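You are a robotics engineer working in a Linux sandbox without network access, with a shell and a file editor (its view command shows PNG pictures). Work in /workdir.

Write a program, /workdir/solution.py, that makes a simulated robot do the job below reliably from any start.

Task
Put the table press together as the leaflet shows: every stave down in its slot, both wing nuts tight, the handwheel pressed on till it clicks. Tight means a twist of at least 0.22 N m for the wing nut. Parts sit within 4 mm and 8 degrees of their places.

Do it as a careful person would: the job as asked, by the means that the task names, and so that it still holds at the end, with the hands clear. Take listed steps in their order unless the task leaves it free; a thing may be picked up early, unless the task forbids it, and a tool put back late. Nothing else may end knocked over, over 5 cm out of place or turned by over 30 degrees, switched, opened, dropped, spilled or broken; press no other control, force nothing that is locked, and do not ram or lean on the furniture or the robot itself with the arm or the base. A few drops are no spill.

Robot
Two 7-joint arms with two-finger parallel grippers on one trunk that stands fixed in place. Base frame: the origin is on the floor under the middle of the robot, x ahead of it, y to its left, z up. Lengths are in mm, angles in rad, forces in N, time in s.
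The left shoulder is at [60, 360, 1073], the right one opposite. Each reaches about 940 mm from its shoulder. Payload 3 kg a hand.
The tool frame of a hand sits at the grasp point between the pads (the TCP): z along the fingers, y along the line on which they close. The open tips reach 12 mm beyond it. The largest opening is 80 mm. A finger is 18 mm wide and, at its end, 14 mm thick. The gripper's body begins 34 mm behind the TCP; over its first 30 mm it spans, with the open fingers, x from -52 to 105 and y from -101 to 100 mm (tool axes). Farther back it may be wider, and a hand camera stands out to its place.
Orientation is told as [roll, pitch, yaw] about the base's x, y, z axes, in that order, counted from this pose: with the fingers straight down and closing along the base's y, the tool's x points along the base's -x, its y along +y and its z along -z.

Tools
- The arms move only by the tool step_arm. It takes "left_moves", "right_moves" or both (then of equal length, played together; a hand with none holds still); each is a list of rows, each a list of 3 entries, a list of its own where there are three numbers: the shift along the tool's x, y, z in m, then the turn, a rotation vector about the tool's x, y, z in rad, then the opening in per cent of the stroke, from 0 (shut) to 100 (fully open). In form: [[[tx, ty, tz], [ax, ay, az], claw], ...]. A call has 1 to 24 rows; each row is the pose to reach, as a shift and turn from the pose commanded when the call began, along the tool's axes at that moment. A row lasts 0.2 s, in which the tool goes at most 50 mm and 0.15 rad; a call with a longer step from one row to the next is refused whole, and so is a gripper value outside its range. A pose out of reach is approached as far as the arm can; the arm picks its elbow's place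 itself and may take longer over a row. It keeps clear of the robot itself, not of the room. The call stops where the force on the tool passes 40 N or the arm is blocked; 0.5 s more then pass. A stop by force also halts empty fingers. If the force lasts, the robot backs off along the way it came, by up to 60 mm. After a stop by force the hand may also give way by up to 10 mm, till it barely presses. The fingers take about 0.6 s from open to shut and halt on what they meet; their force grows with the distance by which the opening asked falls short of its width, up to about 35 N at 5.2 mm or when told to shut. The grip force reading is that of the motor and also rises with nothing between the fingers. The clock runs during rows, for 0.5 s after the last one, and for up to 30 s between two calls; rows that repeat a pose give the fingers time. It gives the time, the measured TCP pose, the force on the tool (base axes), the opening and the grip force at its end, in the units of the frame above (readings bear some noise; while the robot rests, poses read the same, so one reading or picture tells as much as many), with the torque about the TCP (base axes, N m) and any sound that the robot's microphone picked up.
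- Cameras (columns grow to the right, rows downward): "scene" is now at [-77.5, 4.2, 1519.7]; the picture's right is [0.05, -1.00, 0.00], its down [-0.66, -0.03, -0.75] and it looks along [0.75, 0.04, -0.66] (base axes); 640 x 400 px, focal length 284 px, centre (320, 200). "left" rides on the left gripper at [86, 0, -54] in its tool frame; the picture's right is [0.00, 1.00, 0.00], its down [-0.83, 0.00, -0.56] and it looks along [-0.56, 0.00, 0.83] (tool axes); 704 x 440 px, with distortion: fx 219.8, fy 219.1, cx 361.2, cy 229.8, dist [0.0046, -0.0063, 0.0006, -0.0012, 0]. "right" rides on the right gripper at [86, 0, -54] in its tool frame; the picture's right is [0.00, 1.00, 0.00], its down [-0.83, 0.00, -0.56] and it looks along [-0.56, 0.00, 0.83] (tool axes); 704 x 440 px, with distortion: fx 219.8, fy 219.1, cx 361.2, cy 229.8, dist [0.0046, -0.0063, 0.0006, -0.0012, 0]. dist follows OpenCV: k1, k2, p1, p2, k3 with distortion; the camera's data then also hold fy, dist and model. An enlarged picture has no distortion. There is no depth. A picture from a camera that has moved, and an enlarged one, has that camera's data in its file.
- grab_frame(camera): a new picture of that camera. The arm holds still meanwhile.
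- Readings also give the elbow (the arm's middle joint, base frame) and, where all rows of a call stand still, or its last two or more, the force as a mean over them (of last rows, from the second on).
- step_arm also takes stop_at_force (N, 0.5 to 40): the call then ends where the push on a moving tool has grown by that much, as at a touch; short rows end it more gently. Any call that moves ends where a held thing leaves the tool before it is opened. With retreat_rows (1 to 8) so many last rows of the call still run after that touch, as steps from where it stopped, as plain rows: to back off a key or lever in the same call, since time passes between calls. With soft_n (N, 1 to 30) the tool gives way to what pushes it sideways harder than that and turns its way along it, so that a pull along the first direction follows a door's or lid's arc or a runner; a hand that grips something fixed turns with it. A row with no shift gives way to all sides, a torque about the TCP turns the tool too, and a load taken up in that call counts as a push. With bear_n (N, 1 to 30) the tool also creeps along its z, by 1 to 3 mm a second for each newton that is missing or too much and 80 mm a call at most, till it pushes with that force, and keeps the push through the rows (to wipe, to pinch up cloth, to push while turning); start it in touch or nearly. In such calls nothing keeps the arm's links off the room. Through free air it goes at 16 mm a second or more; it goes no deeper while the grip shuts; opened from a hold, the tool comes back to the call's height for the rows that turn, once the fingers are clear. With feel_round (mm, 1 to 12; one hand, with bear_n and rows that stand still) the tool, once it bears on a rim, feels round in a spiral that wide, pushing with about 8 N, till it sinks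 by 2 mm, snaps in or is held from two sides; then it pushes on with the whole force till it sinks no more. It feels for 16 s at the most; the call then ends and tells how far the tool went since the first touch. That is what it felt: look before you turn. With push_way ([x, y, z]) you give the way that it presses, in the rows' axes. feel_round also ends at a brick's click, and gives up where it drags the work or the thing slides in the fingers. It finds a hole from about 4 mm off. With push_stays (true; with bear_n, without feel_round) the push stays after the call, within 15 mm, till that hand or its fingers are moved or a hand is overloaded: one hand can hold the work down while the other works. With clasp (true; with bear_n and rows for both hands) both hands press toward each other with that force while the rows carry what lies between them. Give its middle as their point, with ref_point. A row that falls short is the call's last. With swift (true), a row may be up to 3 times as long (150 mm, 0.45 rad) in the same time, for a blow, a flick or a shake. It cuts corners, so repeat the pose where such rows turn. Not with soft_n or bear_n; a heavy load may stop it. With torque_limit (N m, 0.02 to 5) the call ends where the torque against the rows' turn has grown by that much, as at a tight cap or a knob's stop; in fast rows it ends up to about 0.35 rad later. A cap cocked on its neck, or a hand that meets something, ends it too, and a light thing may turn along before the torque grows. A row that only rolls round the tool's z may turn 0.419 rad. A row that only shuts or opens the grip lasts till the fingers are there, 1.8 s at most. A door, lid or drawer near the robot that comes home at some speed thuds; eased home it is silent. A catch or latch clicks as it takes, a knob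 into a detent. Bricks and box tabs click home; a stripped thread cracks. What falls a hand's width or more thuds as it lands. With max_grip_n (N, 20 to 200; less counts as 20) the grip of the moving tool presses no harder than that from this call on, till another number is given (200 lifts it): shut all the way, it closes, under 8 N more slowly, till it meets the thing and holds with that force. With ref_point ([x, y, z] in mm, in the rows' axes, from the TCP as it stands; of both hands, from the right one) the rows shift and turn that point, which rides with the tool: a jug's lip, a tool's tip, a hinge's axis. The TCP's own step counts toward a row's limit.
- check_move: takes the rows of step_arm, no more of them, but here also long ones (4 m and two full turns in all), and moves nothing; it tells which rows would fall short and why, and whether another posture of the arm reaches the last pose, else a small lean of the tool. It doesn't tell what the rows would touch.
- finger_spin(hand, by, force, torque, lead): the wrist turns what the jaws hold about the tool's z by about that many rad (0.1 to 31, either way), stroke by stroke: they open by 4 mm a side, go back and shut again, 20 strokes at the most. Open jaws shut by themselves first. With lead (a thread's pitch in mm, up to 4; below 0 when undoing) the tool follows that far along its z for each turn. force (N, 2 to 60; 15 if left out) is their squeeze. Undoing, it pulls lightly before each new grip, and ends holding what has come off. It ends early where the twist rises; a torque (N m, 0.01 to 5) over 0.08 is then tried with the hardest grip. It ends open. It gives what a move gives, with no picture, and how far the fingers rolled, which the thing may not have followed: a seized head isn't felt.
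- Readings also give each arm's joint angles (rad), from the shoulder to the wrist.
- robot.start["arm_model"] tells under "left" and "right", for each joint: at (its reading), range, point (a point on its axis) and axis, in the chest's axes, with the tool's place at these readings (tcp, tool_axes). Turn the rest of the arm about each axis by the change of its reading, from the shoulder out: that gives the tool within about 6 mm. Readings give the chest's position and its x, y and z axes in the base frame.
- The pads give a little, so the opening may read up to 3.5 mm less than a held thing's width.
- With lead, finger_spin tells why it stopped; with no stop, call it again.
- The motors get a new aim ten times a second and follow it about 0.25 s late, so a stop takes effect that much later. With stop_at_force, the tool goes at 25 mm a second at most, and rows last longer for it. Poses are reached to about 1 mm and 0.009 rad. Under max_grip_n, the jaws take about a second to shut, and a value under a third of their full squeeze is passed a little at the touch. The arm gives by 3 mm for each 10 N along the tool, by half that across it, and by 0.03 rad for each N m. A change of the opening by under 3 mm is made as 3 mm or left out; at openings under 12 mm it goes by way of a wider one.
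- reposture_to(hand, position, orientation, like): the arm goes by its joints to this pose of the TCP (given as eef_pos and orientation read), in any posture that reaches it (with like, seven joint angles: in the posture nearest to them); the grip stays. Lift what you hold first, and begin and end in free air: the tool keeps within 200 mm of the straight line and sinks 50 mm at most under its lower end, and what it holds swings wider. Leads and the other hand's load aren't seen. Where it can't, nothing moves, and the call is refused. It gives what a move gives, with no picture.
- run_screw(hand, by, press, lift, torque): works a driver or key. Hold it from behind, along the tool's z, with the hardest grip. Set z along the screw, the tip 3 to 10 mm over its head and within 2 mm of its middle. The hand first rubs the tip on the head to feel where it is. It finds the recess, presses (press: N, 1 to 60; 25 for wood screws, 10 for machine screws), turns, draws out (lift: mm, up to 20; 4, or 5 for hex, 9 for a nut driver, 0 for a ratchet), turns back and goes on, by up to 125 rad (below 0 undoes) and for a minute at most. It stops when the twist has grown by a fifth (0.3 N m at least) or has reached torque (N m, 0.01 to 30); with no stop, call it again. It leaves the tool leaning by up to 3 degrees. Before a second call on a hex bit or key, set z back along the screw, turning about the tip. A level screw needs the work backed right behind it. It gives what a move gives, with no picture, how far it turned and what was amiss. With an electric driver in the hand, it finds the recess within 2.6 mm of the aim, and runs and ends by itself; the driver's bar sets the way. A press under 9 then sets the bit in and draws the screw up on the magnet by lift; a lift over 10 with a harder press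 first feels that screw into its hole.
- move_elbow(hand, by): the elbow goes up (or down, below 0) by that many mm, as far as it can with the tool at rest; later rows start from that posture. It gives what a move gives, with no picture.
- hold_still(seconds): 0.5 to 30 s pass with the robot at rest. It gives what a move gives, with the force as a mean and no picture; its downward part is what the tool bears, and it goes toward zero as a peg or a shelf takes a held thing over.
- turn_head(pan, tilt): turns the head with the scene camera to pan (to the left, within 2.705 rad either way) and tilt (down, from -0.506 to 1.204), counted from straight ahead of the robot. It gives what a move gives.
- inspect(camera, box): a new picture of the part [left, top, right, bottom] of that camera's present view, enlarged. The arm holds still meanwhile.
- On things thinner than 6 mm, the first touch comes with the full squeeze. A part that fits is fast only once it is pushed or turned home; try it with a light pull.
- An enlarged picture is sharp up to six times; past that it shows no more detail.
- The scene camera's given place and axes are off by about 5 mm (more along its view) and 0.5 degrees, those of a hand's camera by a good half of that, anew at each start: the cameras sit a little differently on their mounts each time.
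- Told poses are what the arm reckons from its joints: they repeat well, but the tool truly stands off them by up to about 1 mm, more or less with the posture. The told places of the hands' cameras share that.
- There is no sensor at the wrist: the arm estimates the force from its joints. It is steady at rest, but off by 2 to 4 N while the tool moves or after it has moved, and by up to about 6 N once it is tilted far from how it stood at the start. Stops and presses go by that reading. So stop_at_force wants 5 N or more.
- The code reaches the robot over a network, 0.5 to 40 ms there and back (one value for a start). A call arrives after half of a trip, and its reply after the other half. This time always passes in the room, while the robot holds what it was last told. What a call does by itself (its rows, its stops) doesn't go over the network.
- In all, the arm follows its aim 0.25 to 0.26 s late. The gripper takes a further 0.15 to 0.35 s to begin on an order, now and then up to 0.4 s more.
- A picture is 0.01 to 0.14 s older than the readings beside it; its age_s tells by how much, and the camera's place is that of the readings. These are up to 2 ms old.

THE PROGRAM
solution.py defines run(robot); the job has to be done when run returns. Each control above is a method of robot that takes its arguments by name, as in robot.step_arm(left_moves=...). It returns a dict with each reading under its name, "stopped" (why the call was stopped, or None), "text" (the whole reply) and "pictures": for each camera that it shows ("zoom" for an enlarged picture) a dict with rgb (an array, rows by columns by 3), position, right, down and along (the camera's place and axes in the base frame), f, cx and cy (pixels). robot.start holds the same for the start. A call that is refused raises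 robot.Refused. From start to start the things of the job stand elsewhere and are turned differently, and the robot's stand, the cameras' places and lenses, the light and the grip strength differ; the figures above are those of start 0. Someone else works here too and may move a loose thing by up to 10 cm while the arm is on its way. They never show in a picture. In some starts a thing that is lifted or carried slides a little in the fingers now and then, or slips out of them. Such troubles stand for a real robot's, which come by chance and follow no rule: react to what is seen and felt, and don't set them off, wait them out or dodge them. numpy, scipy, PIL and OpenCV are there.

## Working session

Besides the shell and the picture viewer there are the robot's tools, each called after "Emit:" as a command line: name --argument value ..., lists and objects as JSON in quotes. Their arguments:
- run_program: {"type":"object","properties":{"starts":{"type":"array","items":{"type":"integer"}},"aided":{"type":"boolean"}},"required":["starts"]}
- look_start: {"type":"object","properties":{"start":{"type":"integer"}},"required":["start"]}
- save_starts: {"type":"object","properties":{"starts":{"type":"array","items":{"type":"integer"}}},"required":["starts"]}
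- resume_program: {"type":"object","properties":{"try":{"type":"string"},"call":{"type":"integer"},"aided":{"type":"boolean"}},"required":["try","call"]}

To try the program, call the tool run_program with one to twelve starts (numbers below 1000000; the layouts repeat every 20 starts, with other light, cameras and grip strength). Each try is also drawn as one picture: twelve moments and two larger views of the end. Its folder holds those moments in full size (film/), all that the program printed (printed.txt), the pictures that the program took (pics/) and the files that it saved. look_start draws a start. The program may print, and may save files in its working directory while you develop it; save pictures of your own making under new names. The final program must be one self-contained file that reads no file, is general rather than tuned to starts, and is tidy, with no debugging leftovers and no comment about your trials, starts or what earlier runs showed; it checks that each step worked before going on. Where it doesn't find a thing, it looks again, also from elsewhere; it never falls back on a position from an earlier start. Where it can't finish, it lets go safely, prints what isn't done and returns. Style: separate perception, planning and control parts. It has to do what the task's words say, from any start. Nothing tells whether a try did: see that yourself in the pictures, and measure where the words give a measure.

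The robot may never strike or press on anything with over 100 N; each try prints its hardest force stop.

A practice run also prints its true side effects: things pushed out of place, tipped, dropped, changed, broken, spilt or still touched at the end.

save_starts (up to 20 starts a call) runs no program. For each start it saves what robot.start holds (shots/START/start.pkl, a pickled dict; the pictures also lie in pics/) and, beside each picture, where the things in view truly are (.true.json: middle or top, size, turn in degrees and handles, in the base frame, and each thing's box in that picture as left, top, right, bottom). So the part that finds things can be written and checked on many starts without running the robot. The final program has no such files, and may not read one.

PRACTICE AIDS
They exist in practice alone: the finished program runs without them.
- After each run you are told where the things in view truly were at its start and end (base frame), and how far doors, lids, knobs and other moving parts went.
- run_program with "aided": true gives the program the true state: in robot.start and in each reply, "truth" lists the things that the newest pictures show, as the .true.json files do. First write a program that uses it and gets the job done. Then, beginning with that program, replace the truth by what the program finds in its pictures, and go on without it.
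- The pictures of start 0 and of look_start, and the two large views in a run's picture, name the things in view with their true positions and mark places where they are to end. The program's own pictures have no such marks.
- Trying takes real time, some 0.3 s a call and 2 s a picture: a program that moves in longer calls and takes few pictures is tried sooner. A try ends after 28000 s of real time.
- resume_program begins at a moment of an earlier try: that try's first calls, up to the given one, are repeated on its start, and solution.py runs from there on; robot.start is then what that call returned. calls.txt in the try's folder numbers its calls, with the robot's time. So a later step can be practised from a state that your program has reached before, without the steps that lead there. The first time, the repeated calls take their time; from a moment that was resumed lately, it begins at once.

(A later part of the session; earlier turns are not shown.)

```bash
cd /workdir; cat src/b_perception.py
```

```text
# =============================================================================
# Perception: models are laid over enlarged pictures, edge on edge
# =============================================================================

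CAMERA_IN_TOOL = pose((86, 0, -54), Rotation.from_matrix(
    np.c_[(0, 1, 0), (-0.8268, 0, -0.5625), (-0.5625, 0, 0.8268)]).as_matrix())
ANGLE_BINS = 8
STAVE_TINT = (0.28, 0.30)   # log(red / green) and log(green / blue), beyond those of the table
STAVE_BODY = np.array(list(product((-10, 0, 10), (-2.5, 2.5), np.linspace(3, 97, 12))))


def camera_pose(picture):
    axes = np.c_[picture["right"], picture["down"], picture["along"]]
    return pose(picture["position"], Rotation.from_matrix(axes).as_matrix())


def direction_bins(runs):
    return np.round(np.arctan2(runs[..., 1], runs[..., 0]) * ANGLE_BINS / math.pi).astype(int) % ANGLE_BINS


class View:
    """A picture, the place of its camera, and the things that may hide others in it."""

    def __init__(self, picture, mount, screens):
        self.told = camera_pose(picture)
        self.at = self.told @ mount
        self.focal = picture["f"]
        self.centre = np.array([picture["cx"], picture["cy"]]) - 0.5
        self.image = cv2.GaussianBlur(picture["rgb"].astype(np.float32), (0, 0), 1.0)
        self.size = np.array(self.image.shape[1::-1])
        self.screens = screens
        self.spreads = {}

    def project(self, points):
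        local = (points - self.at[:3, 3]) @ self.at[:3, :3]
        return local[..., :2] / np.maximum(local[..., 2:], 1.0) * self.focal + self.centre

    def holds(self, pixels, border=4):
        return ((pixels > border) & (pixels < self.size - border)).all(-1)

    def pixels_per_mm(self, point):
        return self.focal / max((point - self.at[:3, 3]) @ self.at[:3, 2], 1.0)

    def unhidden(self, points, things):
        eye = self.at[:3, 3]
        free = np.ones(len(points), bool)
        for thing in things:
            back = inverse(thing.at)
            free &= ~thing.shape.hides(carry(back, points), carry(back, eye))
        return free

    def screens_of(self, thing):
        return [other for other in self.screens if not other.astray and other not in (thing, *thing.includes)]

    def edges_of(self, thing, at, alone=False):
        """Points and directions of the edges that the camera would see with the thing at this pose."""
        points, ways, rods = np.split(thing.shape.edges, [3, 6], 1)
        points, ways = carry(at, points), ways @ at[:3, :3].T
        points = points + rods * unit(np.cross(ways, points - self.at[:3, 3]))
        keep = self.holds(self.project(points)) | alone
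        points, ways = points[keep], ways[keep]
        keep = self.unhidden(points, [Thing(thing.shape, at)] + ([] if alone else self.screens_of(thing)))
        return points[keep], ways[keep]

    @cached_property
    def slopes(self):
        """For each of several directions, how clearly an edge runs that way at each pixel."""
        dx, dy = (cv2.Sobel(self.image, cv2.CV_32F, k, 1 - k) / 4 for k in (1, 0))
        xx, yy, xy = (dx * dx).sum(2), (dy * dy).sum(2), (dx * dy).sum(2)
        power = np.hypot(xx - yy, 2 * xy) + 1e-6
        clear = power / (power + self.faint ** 2 * 4)
        angles = np.arange(ANGLE_BINS) * 2 * math.pi / ANGLE_BINS
        return [clear * np.maximum(((yy - xx) * math.cos(a) - 2 * xy * math.sin(a)) / power, 0) ** 3
                for a in angles]

    def overlook(self, things):
        """Wipes out the slopes that these things account for."""
        for thing in things:
            points, ways = self.edges_of(thing, thing.at)
            strokes = self.project(points[:, None] + ways[:, None] * [[-6], [6]])
            bins = direction_bins(strokes[:, 1] - strokes[:, 0])
            width = int(np.clip(2.6 * self.pixels_per_mm(thing.place), 3, 15))
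            for k, slope in enumerate(self.slopes):
                alike = strokes[np.abs(wrap(bins - k, ANGLE_BINS)) <= 1]
                cv2.polylines(slope, list(alike.round().astype(np.int32)), False, 0, width)
        self.spreads = {}

    @cached_property
    def faint(self):
        """The step in colour over two pixels below which an edge is lost in the grain."""
        steps = np.linalg.norm(self.image[::3, 2::3] - self.image[::3, :-2:3], axis=2)
        return max(1.5, 2.0 * float(np.percentile(steps, 35)))

    def likeness(self, pixels, runs, reach, shown=1.0):
        """For sets of pixels: how clearly edges run these ways within reach of them."""
        size = 2 * max(step for step in (0, 1, 2, 3, 4, 6, 9, 13, 19, 28) if step <= 1.1 * reach) + 1
        if size not in self.spreads:
            disc = cv2.getStructuringElement(cv2.MORPH_ELLIPSE, (size, size))
            maps = np.stack([cv2.blur(cv2.dilate(m.astype(np.float32), disc), (size, size)) for m in self.slopes])
            self.spreads = dict(list(self.spreads.items())[-3:])
            self.spreads[size] = np.pad(maps - 0.5 * maps.mean(0), ((0, 0), (1, 1), (1, 1)))
        spots = np.clip(np.round(pixels).astype(int) + 1, 0, self.size + 1)
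        return (self.spreads[size][direction_bins(runs), spots[..., 1], spots[..., 0]] * shown).mean(-1)

    def scores(self, thing, at, shifts, step, bare=None):
        """How well the thing fits the picture after each of these shifts, which lie a step apart."""
        points, ways = self.edges_of(thing, at, alone=True)
        every = len(points) // 91 + 1
        points, ways = points[::every], ways[::every]
        pixels = self.project(points + shifts[:, None])
        return self.likeness(pixels, self.project(points + ways) - self.project(points),
                             0.5 * step * min(self.pixels_per_mm(np.r_[at[:2, 3], TABLE]), 12),
                             1.0 if bare is None else self.read(bare, pixels))

    @cached_property
    def ground(self):
        """For every fourth pixel of every fourth row, the point of the table's plane that lies behind it."""
        grid = np.stack(np.meshgrid(*(np.arange(0, n, 4) for n in self.size)), -1)
        rays = np.dstack([(grid - self.centre) / self.focal, np.ones(grid.shape[:2])]) @ self.at[:3, :3].T
        return self.at[:3, 3] + rays * (TABLE - self.at[2, 3]) / np.minimum(rays[..., 2:], -1e-3)

    def bare(self, things):
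        """A small picture that tells where none of these things is seen."""
        free = self.unhidden(self.ground.reshape(-1, 3), things).reshape(self.ground.shape[:2])
        return cv2.erode(free.astype(np.uint8), np.ones((3, 3), np.uint8))

    def read(self, small, pixels):
        """The values of a small picture at these pixels; 0 outside it."""
        spots = np.clip(pixels, 0, self.size - 1).astype(int) // 4
        return small[spots[..., 1], spots[..., 0]] * self.holds(pixels, 0)

    def wood(self, known):
        """A small picture: 1 where it shows a stave's tint that no known thing explains, -1 where it shows no stave."""
        logs, bare = np.log(self.image[::4, ::4] + 6), self.bare(known) > 0
        tints, ahead = logs[..., :2] - logs[..., 1:], self.ground[..., 0] - known[0].place[0]
        table = bare & (ahead > TABLE_FRONT) & (ahead < 150)
        usual = np.median(tints[table] if table.any() else tints[0], 0)
        unlike = np.linalg.norm(tints - usual - STAVE_TINT, axis=2)
        wooden = [thing for thing in known if thing.shape in (STAVE, HEAD, BOARD, LEAFLET)]
        return np.where(unlike < 0.13, self.bare(wooden), 0).astype(int) - (unlike > np.where(bare, 0.13, 0.35))

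    def votes(self, wood, points, thing):
        """What such a picture tells of points at which a stave may be; 0 for those that are hidden."""
        return self.read(wood, self.project(points)) * self.unhidden(points, self.screens_of(thing))

    def nearest_edges(self, pixels, along, reach):
        """How far to the side of each pixel the likeliest edge lies, and how strong that is."""
        across = np.c_[-along[:, 1], along[:, 0]]
        steps = np.arange(-math.ceil(reach) - 1, math.ceil(reach) + 1.1, 0.5)
        profile = 0
        for k in (-2, 0, 2):
            spots = (pixels + k * along)[:, None] + steps[:, None] * across[:, None]
            profile += cv2.remap(self.image, spots.astype(np.float32), None, cv2.INTER_LINEAR,
                                 borderMode=cv2.BORDER_REPLICATE) / 3
        rise = np.linalg.norm(profile[:, 2:] - profile[:, :-2], axis=2)
        before, here, after, steps = rise[:, :-2], rise[:, 1:-1], rise[:, 2:], steps[2:-2]
        peaks = (here >= after) & (here > before) & (here > self.faint / 2)
        merit = peaks * np.sqrt(here) * np.exp(-0.5 * (steps / (0.6 * reach)) ** 2)
        best = np.arange(len(pixels)), merit.argmax(1)
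        bend = np.minimum(before[best] - 2 * here[best] + after[best], -1e-6)
        offset = steps[best[1]] + np.clip(0.25 * (before[best] - after[best]) / bend, -0.5, 0.5)
        return offset, here[best] * peaks[best] / self.faint


@dataclass
class Match:
    """A pose found for a thing; support is the share of its visible edge points that the picture bears out."""
    at: np.ndarray
    support: float = 0.0
    count: int = 0
    strain: float = 0.0


def moved(at, twist, frame):
    """The pose after a shift twist[:3] and a turn twist[3:], both in the given frame."""
    return frame @ pose(twist[:3], Rotation.from_rotvec(twist[3:]).as_matrix()) @ inverse(frame) @ at


def sweep(views, thing, frame, middle, spans, keep):
    """Tries a grid of twists around the middle one; gives the best few and the grid's half steps."""
    at = moved(thing.at, middle, frame)
    sights = [(view, *view.edges_of(thing, at)) for view in views]
    sights = [sight for sight in sights if len(sight[1]) >= 8]
    if not sights:
        return [middle], np.zeros(6)
    arms = carry(inverse(frame), np.vstack([sight[1] for sight in sights])) - middle[:3]
    levers = np.r_[1, 1, 1, np.sqrt((arms ** 2).sum(1).mean() - (arms ** 2).mean(0))]
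    step = 0.8
    while np.prod(2 * np.round(spans * levers / step) + 1) > 5000:
        step *= 1.15
    counts = np.round(spans * levers / step).astype(int)
    axes = [np.arange(-n, n + 1) * step / lever for n, lever in zip(counts, levers)]
    twists = middle + np.stack(np.meshgrid(*axes), -1).reshape(-1, 6)
    turns = frame[:3, :3] @ Rotation.from_rotvec(twists[:, 3:]).as_matrix()
    scores, best = 0, []
    for view, points, ways in sights:
        strokes = np.stack([points, points + ways])[:, ::math.ceil(len(points) / 160)]
        first, second = (view.project(ends @ turns.transpose(0, 2, 1) + carry(frame, twists[:, None, :3]))
                         for ends in carry(inverse(frame) @ thing.at @ inverse(at), strokes))
        reach = 0.5 * step * view.pixels_per_mm(points.mean(0))
        scores += view.likeness(first, second - first, reach) * len(points) / len(arms)
    while len(best) < keep and scores.max() > -1:
        best.append(twists[scores.argmax()])
        scores[(np.abs(twists - best[-1]) * levers).max(1) < 2.5 * step] = -1
    return best, np.where(counts > 0, step / levers, 0) * (step > 1.6)


def edge_equations(view, thing, at, frame, reach_mm):
    """Edge offsets in pixels, their weights, and how they change with twists of the thing and the camera."""
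    points, ways = view.edges_of(thing, at)
    if len(points) < 6:
        return np.zeros(0), np.zeros(0), np.zeros((0, 12))
    pixels = view.project(points)
    along = unit(view.project(points + ways) - pixels)
    reach = np.clip(reach_mm * view.pixels_per_mm(points.mean(0)), 2.0, 24.0)
    offsets, strength = view.nearest_edges(pixels, along, reach)
    weights = np.minimum(strength / 3, 1) / (1 + (offsets / (0.35 * reach)) ** 2) ** 2
    seen = carry(inverse(view.at), points)
    across = np.c_[-along[:, 1], along[:, 0]]
    pull = np.c_[across, -(across * seen[:, :2]).sum(1) / seen[:, 2]] * view.focal / seen[:, 2:]
    push = pull @ view.at[:3, :3].T @ frame[:3, :3]
    slopes = np.c_[push, np.cross(carry(inverse(frame), points), push), -pull, -np.cross(seen, pull)]
    return offsets, weights, slopes


def refine(views, thing, frame, twist, spans, reaches=(2.0, 1.5, 1.2, 0.9, 0.7, 0.7)):
    """Draws the model's edges onto the pictures', against springs that hold it to the expected pose."""
    def equations(reach):
        at, pivot = moved(thing.at, twist, frame), shifted(frame, frame[:3, :3] @ twist[:3])
        return map(np.concatenate, zip(*(edge_equations(view, thing, at, pivot, reach) for view in views)))

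    springs = np.diag((2 / spans) ** 2)
    for offsets, weights, slopes in map(equations, reaches):
        scaled = slopes[:, :6].T * weights / 4
        twist = twist + np.linalg.solve(scaled @ slopes[:, :6] + springs, scaled @ offsets - springs @ twist)
    _, weights, _ = equations(1.6)
    support = float(np.mean(np.minimum(weights / 0.5, 1))) if len(weights) else 0.0
    return Match(moved(thing.at, twist, frame), support, len(weights), float(((twist / spans) ** 2).sum()))


def match(views, thing, spans, frame=None, keep=3):
    """Finds the thing within these spans (3 shifts, 3 turns, in its own or the given frame) of its pose."""
    frame = thing.at if frame is None else frame
    spans = np.array(spans, float)
    starts, finer = sweep(views, thing, frame, np.zeros(6), spans, keep)
    while finer.any():
        found = [sweep(views, thing, frame, start, finer, 1) for start in starts]
        starts, finer = [f[0][0] for f in found], found[0][1]
    matches = [refine(views, thing, frame, start, spans) for start in [np.zeros(6)] + starts]
    return max(matches, key=lambda m: (m.support - 0.04 * m.strain) * min(m.count, 0.8 * matches[0].count + 1))


def match_held(view, thing, tool):
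    """The pose of a part in the fingers: where it was, unless the picture clearly shows that it has slid."""
    if thing.shape is STAVE and abs(thing.at[:3, 1] @ tool[:3, 1]) > 0.7:
        # Seen edge on, a stave shows how far it has slid along its length, and little else.
        frame, spans = pose(tool[:3, 3], thing.at[:3, :3]), np.array([0.3, 1.0, 1.0, 0.02, 0.003, 0.01])
        slides = np.arange(-24, 29, 1.5)
        found = [refine([view], Thing(STAVE, thing.at @ upright(z=-by), includes=(thing,)), frame, np.zeros(6),
                        spans, (1.2, 0.9, 0.7, 0.7)) for by in slides]
        unmoved, far = found[np.abs(slides).argmin()], np.abs(slides) > 4
        best = np.argmax([(m.support - 0.5) * m.count for m in found] - 0.06 * unmoved.count * far)
        return found[best] if far[best] else unmoved
    spin, swing = 0.01 if thing.shape.symmetry == ROUND else 0.08, min(12 / thing.shape.radius, 0.4)
    found = match([view], thing, (3, 0.7, 3, 0.025, 0.06, spin), tool)
    for spans in ((14, 1, 20, 0.03, 0.35, spin), (5, 2, 7, swing, swing, swing)):
        slid = match([view], thing, spans, tool) if found.support < 0.8 else found
        found = slid if slid.support > found.support + 0.1 else found
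    return found


def rests_of(shape, turns, *lies):
    """The poses in which a shape may rest on a level top: upright, or laid over by these rotations."""
    return [upright(yaw=yaw * DEG) @ (np.eye(4) if lie is None else shape.lying(lie))
            for lie in lies for yaw in turns]


RESTS = {shape.name: rests_of(shape, turns, None) for shape, turns in (
    (BASE, range(-15, 16, 5)), (RACK, range(-50, 51, 5)), (BOARD, range(-54, 55, 6)), (LEAFLET, range(-24, 25, 2)),
    (PLATE, [0]), (HOOP, [0]), (WASHER, [0]), (WHEEL, range(0, 60, 15)), (HEAD, range(0, 180, 5)),
    (NUT, range(0, 180, 15)), (STAVE, range(0, 180, 15)))}
RESTS[STAVE.name] += rests_of(STAVE, range(0, 180, 5), turn("x", 90 * DEG), turn("y", 90 * DEG))
RESTS[NUT.name] += rests_of(NUT, range(0, 360, 15), turn("x", 124 * DEG),
                            *(turn("y", roll * DEG) @ turn("x", 90 * DEG) for roll in (-17, 17)))


def tiles_of(area, size):
    """The middles of the tiles, at most so wide, that cover an area; and the tiles' half sizes."""
    marks = [np.linspace(a, b, 2 * math.ceil((b - a) / size) + 1) for a, b in area]
    return [np.array([x, y, TABLE]) for x, y in product(*(m[1::2] for m in marks))], [m[1] - m[0] for m in marks]


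def search(view, thing, area, step=6.0):
    """Scores the places on an area of the bare table for a thing; gives the best of each tile and rest."""
    bare = view.bare(view.screens_of(thing))
    middles, halves = tiles_of(area, 130)
    shifts = np.stack(np.meshgrid(*(np.arange(-half, half, step) for half in halves), 0), -1).reshape(-1, 3)
    for middle, rest in product(middles, RESTS[thing.shape.name]):
        scale = view.pixels_per_mm(middle)
        if scale < 12 and view.holds(view.project(middle), -60 * scale):
            scores = view.scores(thing, shifted(rest, middle), shifts, step, bare)
            yield scores.max(), shifted(rest, middle + shifts[scores.argmax()]), [view]


def distinct(hits, thing, count, apart):
    """The best few hits that differ from one another, each as a thing at that pose and its views."""
    chosen = []
    for _, at, views in sorted(hits, key=lambda hit: -hit[0]):
        guess = Thing(thing.shape, at, includes=(thing, *thing.includes))
        if all(np.linalg.norm(guess.centre - other.centre) + 3 * apart * angle_between(at, other.at) > apart
               for other, _ in chosen):
            chosen.append((guess, views))
        if len(chosen) == count:
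            break
    return chosen


def find(thing, looks):
    """Matches, the best first, for a thing that may be anywhere on the areas that these views show."""
    hits = [hit for view, area in looks for hit in search(view, thing, area)]
    matches = [match(views, guess, (7, 7, 2, 0.01, 0.01, 0.1), pose(guess.centre), keep=1)
               for guess, views in distinct(hits, thing, 6, 20)]
    return sorted([Match(thing.at), *matches], key=lambda m: -m.support * m.count ** 0.5)


TIPS = Rotation.from_rotvec([np.zeros(3)] + [
    angle * DEG * turn("z", heading * DEG)[:, 0] for angle in (6, 12, 20, 30, 42, 56, 70) for heading in range(0, 360, 45)
]).as_matrix()


def landings(shape, things, middle, half, step):
    """How a part may lie on a tile with the things on it: at each spot, tipped so that its centre is lowest.

    Gives poses with the part's centre at the origin, each with the places for that centre.
    """
    count = math.ceil((half + shape.radius) / step) + 1
    marks = np.arange(-count, count + 1) * step
    grid = np.stack(np.meshgrid(marks, marks, 0, indexing="ij"), -1).reshape(-1, 3)
    relief = np.max([np.full(len(grid), TABLE)] + [
        thing.place[2] + thing.shape.tops(carry(inverse(level(thing.at)), middle + grid), step / 2) for thing in things], 0)
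    spots = np.flatnonzero(np.abs(grid).max(1) <= half)
    balls = shape.balls[::math.ceil(len(shape.balls) / 130)]
    for rest in RESTS[shape.name]:
        heading = turn("z", math.atan2(*(rest[1::-1, 2] + 0.01 * rest[1::-1, 0])))
        rotations = heading @ TIPS @ heading.T @ rest[:3, :3]
        heights = np.array([
            (relief[spots[:, None] + np.round(arms[:, :2] / step).astype(int) @ (len(marks), 1)]
             - arms[:, 2] + balls[:, 3]).max(1) for arms in (balls[:, :3] - shape.centre) @ rotations.transpose(0, 2, 1)])
        lowest = (heights + 0.3 * (np.arange(len(TIPS)) > 0)[:, None]).argmin(0)
        flat = TABLE + carry(rest, shape.centre)[2]
        for k, height, kept in [(k, heights[k], lowest == k) for k in np.unique(lowest)] + [
                (0, np.full(len(spots), flat), (lowest > 0) | (heights[0] > flat + 2))]:
            if kept.any():
                yield pose(-rotations[k] @ shape.centre, rotations[k]), np.c_[(middle + grid[spots])[:, :2], height][kept]


def landing_hits(views, thing, known, area, step=4.0):
    """Poses, with scores, in which a part may have landed on an area."""
    middles, halves = tiles_of(area, 135)
    for middle in middles:
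        for at, places in landings(thing.shape, known, middle, max(halves), step):
            usual = np.median(places, 0)
            scores = sum(view.scores(thing, shifted(at, usual), places - usual, step) for view in views)
            yield scores.max(), shifted(at, places[scores.argmax()]), views


def stave_hits(views, woods, thing, area, step=4.0):
    """Poses, with scores, in which a stave fills the space where the views agree on its tint."""
    low = np.array([area[0][0] - 60, area[1][0] - 60, TABLE - 2 * step])
    sizes = np.ceil(np.array([np.ptp(area[0]) + 120, np.ptp(area[1]) + 120, 170]) / step).astype(int)
    cells = low + step * np.indices(sizes).reshape(3, -1).T
    votes = np.array([view.read(wood, view.project(cells)) for view, wood in zip(views, woods)])
    seeds = np.flatnonzero(((votes > 0).sum(0) > 1) & (cells[:, 2] >= TABLE))
    votes[:, seeds] = [view.votes(wood, cells[seeds], thing) for view, wood in zip(views, woods)]
    worth = np.maximum((votes > 0).sum(0) ** 2 - 5 * (votes < 0).sum(0), -2) - 20 * (cells[:, 2] < TABLE) - 0.5
    body, chance = STAVE_BODY - STAVE.centre, np.random.default_rng(0)

    def score(centres, turns):
        spots = np.round((centres[:, None] + body @ turns.as_matrix().transpose(0, 2, 1) - low) / step).astype(int)
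        return worth[np.ravel_multi_index(spots.T, sizes, mode="clip")].mean(0)

    if not (worth > 1).any():
        return []
    centres = chance.choice(cells[worth > 1], 20000, p=worth[worth > 1] / worth[worth > 1].sum())
    turns = Rotation.from_quat(chance.normal(size=(len(centres), 4)))
    best = np.argsort(-score(centres, turns))[:300]
    centres, turns = centres[best], turns[best]
    for spread in np.geomspace(8, 1, 60):
        twists = chance.normal(size=(len(centres), 6)) * (0.4, 0.4, 1, 0.01, 0.01, 0.06) * spread
        tries = centres + turns.apply(twists[:, :3]), turns * Rotation.from_rotvec(twists[:, 3:])
        better = (score(*tries) > score(centres, turns))[:, None]
        centres = np.where(better, tries[0], centres)
        turns = Rotation.from_quat(np.where(better, tries[1].as_quat(), turns.as_quat()))
    return [(value, pose(centre, rotation) @ pose(-STAVE.centre), views)
            for value, centre, rotation in zip(score(centres, turns), centres, turns.as_matrix())]


def settled(shape, at):
    """A measured pose; if it is next to one of rest on the table, then that."""
    at = at @ STAVE_FLIPPED if shape is STAVE and at[2, 2] < 0 else at
    rest = max(RESTS[shape.name], key=lambda rest: rest[2, :3] @ at[2, :3])
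    swing = Rotation.align_vectors([UP], [at[:3, :3] @ rest[2, :3]])[0]
    flat = shifted(shape.lying(swing.as_matrix() @ at[:3, :3]), (*carry(at, shape.centre)[:2], TABLE))
    return flat if swing.magnitude() < 5 * DEG and abs((flat - at)[2] @ np.r_[shape.centre, 1]) < 3.5 else at


def find_fallen(thing, views, area, likely):
    """The best match for a part that may lie anyhow on an area or on the things there, or at a likely pose."""
    known = views[0].screens_of(thing)
    for view in views:
        view.overlook(known)
    swing, woods = min(7 / thing.shape.radius, 0.35), []
    if thing.shape is STAVE:
        spans, woods = (6, 6, 7, swing, swing, 0.45), [view.wood(known) for view in views]
        best = distinct(stave_hits(views, woods, thing, area), thing, 3, 12)
        guesses = [replace(guess, at=at) for guess, _ in best for at in spun(guess.at, 8)[:4]]
    else:
        spans = (4, 4, 5, swing, swing, swing)
        guesses = [guess for guess, _ in distinct(landing_hits(views, thing, known, area), thing, 14, 12)]
    guesses += [guess for guess, _ in distinct([(0, at, views) for at in likely], thing, len(likely), 3)]
    matches = [match(views, guess, spans, pose(guess.centre, guess.at[:3, :3]), keep=1) for guess in guesses]
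    for found in matches if woods else ():
        tints = [view.votes(wood, carry(found.at, STAVE_BODY), thing) for view, wood in zip(views, woods)]
        found.support += 0.4 * (np.mean(tints) - 0.35)

    def merit(found):
        total = 0.0
        for view in views:
            points, ways = view.edges_of(thing, found.at)
            if len(points):
                pixels, reach = view.project(points), 0.8 * view.pixels_per_mm(points[0])
                total += len(points) * view.likeness(pixels, view.project(points + ways) - pixels, reach)
        return total / math.sqrt(found.count + 1) * max(found.support, 0)

    best = max(matches, key=merit, default=Match(thing.at))
    return replace(best, at=settled(thing.shape, best.at))


def calibrate(views, thing, close_up):
    """The pose of a fixed thing that a hand's camera saw in several views, and how that camera sits on its mount.

    The close-up shows the hand's own pads.  The unknowns are twists: of the thing, of the mount,
    and for each view a small one for the arm's own error.
    """
    pads = Thing(PADS, close_up.told @ inverse(CAMERA_IN_TOOL))
    close_up.screens = []
    shift = (pads.at - match([close_up], pads, (8, 8, 8, 0.001, 0.001, 0.001)).at)[:3, 3] @ close_up.told[:3, :3]
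    mount, wobbles = np.r_[shift, 0, 0, 0], np.zeros((len(views), 6))
    for view in views:
        view.at = view.told @ pose(shift)
    at = match(views[:1], thing, (36, 36, 3, 0.01, 0.01, 0.06)).at
    starts = [match([view], replace(thing, at=at), (7, 7, 4, 0.01, 0.01, 0.04)).at for view in views]
    springs = np.diag(np.r_[[10.0] * 3, 0.002, 0.002, 0.1, [3.0] * 3, [0.005] * 3,
                            np.tile([0.3] * 3 + [0.0007] * 3, len(views))] ** -2.0)
    for reach in (None, 1.5, 1.0, 0.7, 0.7, 0.7):
        close_up.at = moved(close_up.told, mount, close_up.told)
        offsets, weights, slopes = edge_equations(close_up, pads, pads.at, pads.at, 0.7)
        blocks = [(offsets, weights / 4, np.pad(slopes[:, 6:], ((0, 0), (6, wobbles.size))))]
        for k, view in enumerate(views):
            view.at = moved(view.told, mount + wobbles[k], view.told)
            offsets, weights, slopes = edge_equations(view, thing, at if reach else starts[k], at, reach or 0.7)
            if not reach:
                gap = inverse(at) @ starts[k]
                offsets = offsets + slopes[:, :6] @ np.r_[gap[:3, 3], Rotation.from_matrix(gap[:3, :3]).as_rotvec()]
            blocks.append((offsets, weights, np.c_[slopes, np.kron(np.eye(len(views))[k], slopes[:, 6:])]))
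        offsets, weights, slopes = map(np.concatenate, zip(*blocks))
        strain = np.r_[0, 0, 0, Rotation.from_matrix(at[:3, :3]).as_rotvec()[:2], 0, mount, wobbles.ravel()]
        scaled = slopes.T * weights / 4
        step = np.linalg.solve(scaled @ slopes + springs, scaled @ offsets - springs @ strain)
        at, mount, wobbles = moved(at, step[:6], at), mount + step[6:12], wobbles + step[12:].reshape(-1, 6)
    return at, moved(np.eye(4), mount, np.eye(4))


class Bench:
    """What stands on the table, as it was last seen."""

    def __init__(self):
        self.things = []

    def all(self, shape):
        return [thing for thing in self.things if thing.shape is shape]

    def one(self, shape):
        return self.all(shape)[0]

    @property
    def base(self):
        return self.one(BASE)

    def loose(self):
        return [thing for thing in self.things if not thing.holder and thing.shape not in (BASE, LEAFLET)]

    def held_by(self, holder):
        return [thing for thing in self.things if thing.holder is holder]

    def seats(self, shape):
        """The holders that take parts of a shape, each with a pose for one."""
        seats = [(self.base, self.base.at @ place) for _, kind, place in STEPS if kind is shape]
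        return seats + [(self.one(RACK), self.one(RACK).at @ place) for place in RACK_PLACES if shape is STAVE]

    def seated(self, shape, place):
        """The part that sits at a place of the base, if there is one."""
        return next((part for part in self.held_by(self.base)
                     if part.shape is shape and part.sits_in(self.base.at @ place)), None)

    def lodge(self, part, at):
        """Notes where a part was seen, and what holds it there.  The handwheel is held only once it has clicked."""
        part.at, part.holder, part.astray = at, None, False
        for holder, seat in self.seats(part.shape):
            if part.sits_in(seat) and part.shape is not WHEEL:
                part.at, part.holder = seat if holder.shape is RACK else at, holder

    def add(self, shape, at):
        holder = Thing(shape, at)
        self.things += [holder] + [Thing(part, at @ place, holder) for part, place in STOCK.get(shape, ())]

    def put(self, thing, at):
        """Notes a thing's new pose; what it holds goes along."""
        change = at @ inverse(thing.at)
        for other in [thing, *self.held_by(thing)]:
            other.at = change @ other.at

    def whole(self, thing):
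        """A rack or board together with the parts on it; any other thing by itself."""
        if thing.shape not in STOCK:
            return thing
        parts = self.held_by(thing)
        shape = thing.shape.joined([(part.shape, inverse(thing.at) @ part.at) for part in parts])
        return Thing(shape, thing.at, includes=(thing, *parts))
```

```bash
cd /workdir; sed -n '376,440p' src/a_geometry.py; cat src/c_planning.py | head -330
```

```text
def leaflet_shape():
    shape = Shape("leaflet")
    shape.outline(np.array([[0, -212, 2], [0, 212, 2], [147, 212, 268], [147, -212, 268]]), 24)
    for z in range(20, 270, 40):
        shape.block((0.55 * z + 8, 0, z - 10), (6, 210, 10), pitch=30)
    return shape


def pads_shape():
    """The edges of the black pads on the wide open fingers, in the tool's frame."""
    shape = Shape("pads")
    for y in (-1, 1):
        shape.line((9, 49.3 * y, -3), (9, 49.3 * y, 10), 8)
        shape.line((-8, 48.55 * y, -3.85), (8, 48.55 * y, -3.85), 8)
        shape.line((-9, 41.5 * y, -3.85), (-9, 47.5 * y, -3.85), 6)
        shape.line((9, 42.5 * y, 10.85), (9, 48.3 * y, 10.85), 6)
        shape.block((0, 44.5 * y, 3.5), (8, 3.5, 6.5), pitch=0)
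    return shape


BASE, STAVE, RACK, PLATE, HOOP = base_shape(), stave_shape(), rack_shape(), plate_shape(), hoop_shape()
HEAD, BOARD, WASHER, NUT, WHEEL = head_shape(), board_shape(), washer_shape(), nut_shape(), wheel_shape()
LEAFLET, PADS = leaflet_shape(), pads_shape()

STOCK = {
    RACK: [(STAVE, place) for place in RACK_PLACES],
    BOARD: [(part, upright(x, y, PEG_TOP, 90 * DEG)) for part, x in ((WASHER, -35), (NUT, 35)) for y in (32, -32)],
}
STAVE_FLIPPED = pose(2 * STAVE.centre, turn("x", math.pi))


def slot_place(bearing):
    """A stave's pose in the slot at this bearing (degrees, 0 is opposite the spout)."""
    return upright(yaw=bearing * DEG) @ upright(SLOT_RADIUS, 0, SLOT_FLOOR, 90 * DEG)


STAVE_TOP = SLOT_FLOOR + 2 * STAVE_HALF[2]
BEAM_TOP = POST_SHOULDER + BEAM_HIGH - BEAM_LOW
SIDES = (("left", POST_Y), ("right", -POST_Y))
# The leaflet's steps: a name, a kind of part, and its seat in the base's frame.
STEPS = [
    ("the strainer plate", PLATE, upright(z=PLATE_FLOOR)),
    *((f"the stave at {bearing} degrees", STAVE, slot_place(bearing))
      for bearing in (0, 30, -30, 60, -60, -90, 90, 120, -120, 150, -150, 180)),
    ("the hoop", HOOP, upright(z=STAVE_TOP - HOOP_LEDGE)),
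    ("the press head", HEAD, upright(z=POST_SHOULDER - BEAM_LOW)),
    *((f"the {side} washer", WASHER, upright(0, y, BEAM_TOP)) for side, y in SIDES),
    *((f"the {side} wing nut", NUT, upright(0, y, BEAM_TOP + WASHER_HEIGHT)) for side, y in SIDES),
    ("the handwheel", WHEEL, upright(z=POST_SHOULDER - BEAM_LOW + SPINDLE_TOP - WHEEL_SOCKET)),
]


@dataclass(eq=False)
class Thing:
    """A shape at a pose; it may sit in a holder, stand for several things seen as one, or have gone astray.

    Its misses are the arms and tool poses with which a transfer of it has failed.
    """
    shape: Shape
    at: np.ndarray
    holder: "Thing" = None
    includes: tuple = ()
    astray: bool = False
    misses: list = field(default_factory=list)


# =============================================================================
# Planning: what an arm can reach, and what it would hit
# =============================================================================

SHOULDERS = {"left": np.array([60.0, 360.0, 1073.0]), "right": np.array([60.0, -360.0, 1073.0])}
UPPER_ARM, FOREARM, HAND_LENGTH, WRIST_OFFSET = 326.6, 392.7, 207.0, 88.0
FOREARM_KINK, EASY_BEND = 12.1 * DEG, 52 * DEG
ROLL_MIDDLE = {"left": -45 * DEG, "right": 45 * DEG}
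ROLL_RANGE = 164 * DEG
TRAVEL_HEIGHT = TABLE + 125
EASY = 46.0
SMALL = (STAVE, WASHER, NUT)
TIP_TO_TOOL = upright(z=-12)


def wrist_of(side, tool):
    """The middle of the wrist, and the direction from the hand's axis to it."""
    axis = tool[:3, 2]
    flange = tool[:3, 3] - HAND_LENGTH * axis
    home = (SHOULDERS[side] - flange) * (1, 1, 0)
    inward = unit(home - (home @ axis) * axis)
    return flange + WRIST_OFFSET * inward, inward


def roll_of(side, tool):
    """The angle of the arm's last joint, counted from the middle of its range."""
    inward = wrist_of(side, tool)[1]
    return wrap(math.atan2(inward @ tool[:3, 1], inward @ tool[:3, 0]) - ROLL_MIDDLE[side])


def bend_of(side, tool):
    """How far the hand is bent up from the forearm, with the elbow high."""
    out = wrist_of(side, tool)[0] - SHOULDERS[side]
    stretch = np.linalg.norm(out)
    corner = math.acos(min((FOREARM ** 2 + stretch ** 2 - UPPER_ARM ** 2) / (2 * FOREARM * stretch), 1))
    dip = math.asin(-out[2] / stretch) + corner + FOREARM_KINK
    return math.asin(tool[:3, 2] @ turn("z", math.atan2(out[1], out[0])) @ turn("y", dip)[:, 2])


def reach_left(side, tool, nearest=300):
    """How many mm the arm could still stretch at this pose; below 0 if it can't take the pose."""
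    stretch = np.linalg.norm(wrist_of(side, tool)[0] - SHOULDERS[side])
    return min(UPPER_ARM + FOREARM - stretch, stretch - nearest, (ROLL_RANGE - abs(roll_of(side, tool))) / DEG - 8)


def between(side, start, end, shares):
    """Poses on the way between two, turning the way round that the last joint allows."""
    def parts(tool):
        swing = Rotation.align_vectors([tool[:3, 2]], [-UP])[0]
        yaw = yaw_of(swing.inv().as_matrix() @ tool[:3, :3] @ FINGERS_DOWN)
        out = tool[:3, 3] - HAND_LENGTH * tool[:3, 2] - SHOULDERS[side]
        likely = math.atan2(out[1], out[0]) + ROLL_MIDDLE[side] + roll_of(side, tool)
        return np.r_[tool[:3, 3], swing.as_rotvec(), likely + wrap(yaw - likely)]

    first, last = parts(start), parts(end)
    mixed = first + np.outer(shares, last - first)
    turns = Rotation.from_rotvec(mixed[:, 3:6]) * Rotation.from_rotvec(np.outer(mixed[:, 6], UP))
    return [pose(p, r @ FINGERS_DOWN) for p, r in zip(mixed[:, :3], turns.as_matrix())]


def sampled(side, corners, shift, angle):
    """Poses along a way through these corners, at most a shift and an angle apart."""
    poses = []
    for start, end in zip(corners, corners[1:]):
        probe = between(side, start, end, np.linspace(0, 1, 5))
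        turned = 4 * max(angle_between(a, b) for a, b in zip(probe, probe[1:]))
        count = math.ceil(max(gap_between(start, end) / shift, turned / angle, 1e-6))
        poses += between(side, start, end, np.arange(1, count + 1) / count)
    return poses


@dataclass
class Load:
    """A part in a hand: its pose in the tool's frame, the fingers' width on it, and the opening that frees it."""
    thing: Thing
    grip: np.ndarray
    width: float
    opening: float


def lowest_point(tool, opening, load):
    bodies = [(tool, hand_shape(round(opening)))] + ([(tool @ load.grip, load.thing.shape)] if load else [])
    return min(carry(at, shape.balls[:, :3])[:, 2].min() for at, shape in bodies)


class Room:
    """The things that a hand has to keep clear of."""

    def __init__(self, things):
        self.balls = np.vstack([thing.balls() for thing in things])
        self.front = things[0].place[0] + TABLE_FRONT

    def gap_to(self, shape, at):
        """The least distance from a part at this pose to a thing (40 at most)."""
        local = carry(inverse(at), self.balls[:, :3])
        near = np.linalg.norm(local, axis=1) < 170
        return min(40.0, (shape.distance(local[near]) - self.balls[near, 3]).min()) if near.any() else 40.0

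    def lets_rise(self, shape, at):
        """Whether a part can be lifted straight up from this pose."""
        least = min(1.5, self.gap_to(shape, at) - 2)
        return all(self.gap_to(shape, raised(at, height)) > least for height in (12, 24, 36, 48))

    def clearance(self, side, tool, opening, load=None):
        """The least distance from the hand, its wrist and its load to a thing or the table (40 at most)."""
        points, radii = self.balls[:, :3], self.balls[:, 3]
        local = carry(inverse(tool), points)
        near = (np.abs(local - (25, 0, -120)) < (125, 150, 175)).all(1)
        gaps = [40.0, lowest_point(tool, opening, load) - TABLE + 3]
        if near.any():
            gaps.append((hand_shape(round(opening)).distance(local[near]) - radii[near]).min())
        wrist, inward = wrist_of(side, tool)
        high = points[:, 2] > wrist[2] - 130
        if high.any():
            across = 70 * np.cross(tool[:3, 2], inward)
            home = unit(SHOULDERS[side] - wrist)
            centres = wrist + np.array([-across, 0 * across, across, 70 * home, 140 * home])
            gaps.append((cdist(centres, points[high]) - radii[high]).min() - 54)
        if load:
            gaps.append(self.gap_to(load.thing.shape, tool @ load.grip))
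        return min(gaps)

    def routes(self, side, start, end, opening, load=None):
        """Free ways from one pose to another, as lists of corners; the short ones come first."""
        wanted = [min(22.0, self.clearance(side, p, opening, load) - 1.5) for p in (start, end)]
        least_reach = min(4.0, reach_left(side, start) - 1, reach_left(side, end) - 1)

        def free(corners):
            poses = sampled(side, [start, *corners], 18, 0.1)
            if any(reach_left(side, p, 240) < least_reach for p in poses):
                return False
            for p in poses[len(poses) // 2:] + poses[:len(poses) // 2]:
                away = [max(gap_between(p, q) + 100 * angle_between(p, q) - 50, 0) for q in (start, end)]
                if self.clearance(side, p, opening, load) < min(22.0, *(w + 0.1 * a for w, a in zip(wanted, away))):
                    return False
            return True

        def homeward(tool, by):
            return shifted(tool, by * unit((SHOULDERS[side] - tool[:3, 3]) * (1, 0.5, 0)))

        def overhangs(corners):
            return bool(load) and min(p[0, 3] for p in corners) < min(self.front + 40, start[0, 3], end[0, 3]) - 1

        lacks = [max(TRAVEL_HEIGHT - lowest_point(p, opening, load), 0) for p in (start, end)]
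        if (max(lacks) < 5 or np.linalg.norm((end - start)[:2, 3]) < 70) and free([end]):
            yield [end]
        top, ways = max(start[2, 3] + lacks[0], end[2, 3] + lacks[1]), []
        for rise, back in sorted(product((0, 40, 85, 140), (0, 50, 120, 200)), key=sum):
            first, last = (raised(p, top + rise - p[2, 3]) for p in (start, end))
            ways.append([first, homeward(between(side, first, last, [0.5])[0], back), last, end])
            if back:
                ways += [[homeward(first, back), homeward(last, back), end],
                         [first, homeward(first, back), homeward(last, back), last, end],
                         [first, shifted(first, (-back, 0, 0)), shifted(last, (-back, 0, 0)), last, end]]
        yield from filter(free, sorted(ways, key=overhangs))

    def cost(self, side, poses, opening, care=1):
        """The cost of passing through these poses: it grows as reach, clearance or the wrist's range get scarce."""
        reach = min(reach_left(side, p) for p in poses)
        if reach < 1 + 5 * care:
            return math.inf
        gap = 40.0
        for p in poses:
            gap = min(gap, self.clearance(side, p, opening))
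            if gap < 2 * care:
                return math.inf
        return 30 / max(gap - 1, 0.5) + 40 / reach + 4 * max(bend_of(side, poses[0]) - EASY_BEND, 0) / DEG


def column(tool, height):
    return [raised(tool, h) for h in (0, height, 12, *np.arange(30, height - 10, 25))]


def look_pose(target, distance, yaw, elevation):
    """The tool's pose in which its camera looks at the target, downward by the elevation."""
    tool = tool_pose((0, 0, 0), yaw, math.asin(CAMERA_IN_TOOL[2, 2]) - elevation)
    camera = tool @ CAMERA_IN_TOOL
    return shifted(tool, target - distance * camera[:3, 2] - camera[:3, 3])


def vantage(room, side, target, distance, yaw, elevation):
    """The pose nearest to such a look that the arm reaches with room to spare, if there is one."""
    for lower, back in sorted(product(range(7), range(5)), key=sum):
        tool = look_pose(target, distance, yaw * (1 - back / 5), elevation - lower * 5 * DEG)
        if reach_left(side, tool) > 12 and room.clearance(side, tool, 80) > 25:
            return tool
    return None


def backed_off(room, side, tool, opening):
    """A pose a little behind this one, from which the hand's camera sees what lies below it."""
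    least = min(room.clearance(side, tool, opening) - 1, 15)
    for back in (65, 45, 25):
        poses = [tool @ upright(z=-back * share) for share in (1, 0.66, 0.33)]
        if all(room.clearance(side, p, opening) >= least and reach_left(side, p) > 5 for p in poses):
            return poses[0]
    return tool


@dataclass
class Grip:
    """A way to hold a part: the tool's pose in the part's frame, and the opening to approach with."""
    tool: np.ndarray
    opening: float
    width: float
    cost: float = 0.0


def tilts(most, step=5):
    return np.arange(-most, most + 1, step) * DEG


def over_tip(tip_height, tilt):
    """The TCP's height at which the lowest corner of the fingertips has this height."""
    return tip_height + 12 * math.cos(tilt) + 9 * abs(math.sin(tilt))


def axial_grips(tip_height, sink, most, opening, width):
    """Grips across a round part; when tilted, the fingertips' lower corner sinks by up to so much."""
    return [Grip(tool_pose((-back * math.sin(t), 0, over_tip(tip_height - sink * abs(math.sin(t)), t)), 0, t),
                 opening, width, abs(t) / DEG / 5 + back / 2)
            for t in tilts(most) for back in (0, 7) if abs(t) > 32 * DEG or not back]


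GRIPS = {
    STAVE: [Grip(tool_pose((-back * math.sin(t), 0, height), 0, t), 19, 9, abs(t) / DEG / 8 + back / 8 + cost)
            for t in tilts(60) for back in (0, 4) if abs(t) > 30 * DEG or not back
            for height, cost in ((77, 0), (85, 1.5), (94, 6))],
    PLATE: axial_grips(12.5, 0, 55, 32, 18),
    HOOP: [Grip(tool_pose((0, 72.5, over_tip(19.5, t)), flip, t), 17, 6.5, abs(t) / DEG / 3)
           for t in tilts(35) for flip in (0, math.pi)],
    HEAD: [Grip(tool_pose((0, 0, 88), yaw * DEG, t), 34, 14, abs(t) / DEG / 6 + 4 * math.sin(yaw * DEG) ** 2)
           for t in tilts(50) for yaw in range(0, 180, 15)],
    WASHER: axial_grips(-3, 5, 40, 38, 26) + [replace(g, cost=2 * g.cost + 8) for g in axial_grips(0.4, 0, 35, 38, 26)],
    NUT: axial_grips(2.5, 4, 35, 30, 18),
    WHEEL: axial_grips(13, 0, 45, 38, 26),
}
DRAGGING_GRIPS = {
    HEAD: [Grip(pose((0, y, 34), turn("y", roll * DEG)) @ tool_pose((0, 0, 0), 90 * DEG, t) @ upright(z=-back),
                46, 32 if roll else 28, abs(t) / DEG / 6 + abs(roll) / 10)
           for y in (-110, -80, 80, 110) for t in tilts(50, 10)
           for roll, back in ((0, 2), (30, 6), (-30, 6), (36, 6), (-36, 6))],
}
# Where a toppled part can be pinched: a frame whose y is the line of closing, the width there, and a cost.
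PINCHES = {
    STAVE: [(upright(z=z, yaw=yaw * DEG), width, (88 - z) / 8) for z in (88, 70, 50) for yaw, width in ((0, 9), (90, 25))],
    PLATE: [(upright(z=20), 18, 0)],
    HOOP: [(upright(0, 72.5, 27, yaw * DEG), 6.5, 0) for yaw in (0, 180)],
    HEAD: [(upright(z=88, yaw=yaw * DEG), 14, 0) for yaw in (0, 90)],
    WASHER: [(upright(z=2), 26, 0)],
    NUT: [(upright(z=8), 18, 0), (upright(z=15, yaw=90 * DEG), 46, 2)],
    WHEEL: [(upright(z=21), 26, 0)],
}


@dataclass
class Goal:
    """The pose in which a part is let go, and the one in which it then comes to rest.

    It comes straight down from the height drop, may meet an edge of the holder from the height entry on,
    and is in once it is no higher than slack.  A leaning stave has a slot's mouth.
    """
    at: np.ndarray
    rest: np.ndarray
    holder: Thing = None
    drop: float = 40.0
    entry: float = 0.0
    slack: float = 3.0
    cost: float = 0.0
    mouth: np.ndarray = None
    lean: float = 0.0

    def moved(self, change):
        return replace(self, at=change @ self.at, mouth=change @ self.mouth if self.lean else None)


def stave_goals(holder, seat):
    """Upright and home; or, for more reach, leaning with only its foot in the slot."""
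    depth = RACK_TOP - RACK_FLOOR if holder.shape is RACK else RING_TOP - SLOT_FLOOR
    mouth = raised(seat, depth)
    goals = [Goal(at, seat, holder, 120, depth, 4) for at in spun(seat, 2)]
    for lean in np.outer((-1, 1), np.arange(9, 28, 3) * DEG).ravel():
        aslant = mouth @ pose((0, 0, -3), turn("x", -lean))
        goals += [Goal(at, seat, holder, 100, 5, 2.3, 4 + abs(lean) / DEG / 3, mouth, lean) for at in spun(aslant, 2)]
    return goals


def goals_for(shape, base, place):
    """The ways to put a part into its place in the press."""
    seat = base.at @ place
    if shape is STAVE:
        return stave_goals(base, seat)
    above, drop, entry, slack = {
        PLATE: (0, 60, RING_TOP - PLATE_FLOOR, 3.5), HOOP: (0, 60, HOOP_LEDGE, 3.5),
        HEAD: (0, 60, STUD_TOP - POST_SHOULDER, 3), WASHER: (5, 40, 10, 5),
        NUT: (THREAD_LENGTH, 30, 6, 4.2), WHEEL: (0, 45, WHEEL_SOCKET, WHEEL_SOCKET - 4)}[shape]
    return [Goal(raised(at, above), at, base, drop, entry, slack) for at in spun(seat, 2 if shape is HEAD else ROUND)]


def nudge_pose(room, side, tool, goal, care=1):
    """The pose and opening in which loosened fingers have stood a leaning stave upright in its slot."""
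    local = inverse(goal.mouth) @ tool
    way, best = math.copysign(1, goal.lean), (None, 0, math.inf)
    for more in np.arange(0, 31, 3) * DEG:
        slant = abs(goal.lean) + more
        opening = 9 * math.cos(slant) + 24 * math.sin(slant) + 4.5
        rotation = turn("x", -way * more) @ local[:3, :3]
        tips = np.array([[x, math.copysign(opening / 2, way * rotation[1, 1]), 12] for x in (-9, 9)]) @ rotation.T
        tip = tips[tips[:, 2].argmin()]
        result = goal.mouth @ pose((local[0, 3], way * 4.5 - tip[1], 71 - tip[2]), rotation)
        cost = room.cost(side, column(result, 40) + between(side, tool, result, [0.5]), opening, care)
        if cost + more / DEG / 4 < best[2]:
            best = result, opening, cost + more / DEG / 4
        if best[2] < 6 + more / DEG / 4:
            break
    return best


def cheapest(options, cost_of, floor_of, ceiling=math.inf):
    """The option of least cost, and that cost; floor_of gives a quick lower bound."""
    best = None, math.inf
    for option in sorted(options, key=floor_of):
        if floor_of(option) >= min(best[1], ceiling):
            break
        cost = cost_of(option)
        if cost < best[1]:
            best = option, cost
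    return best
```

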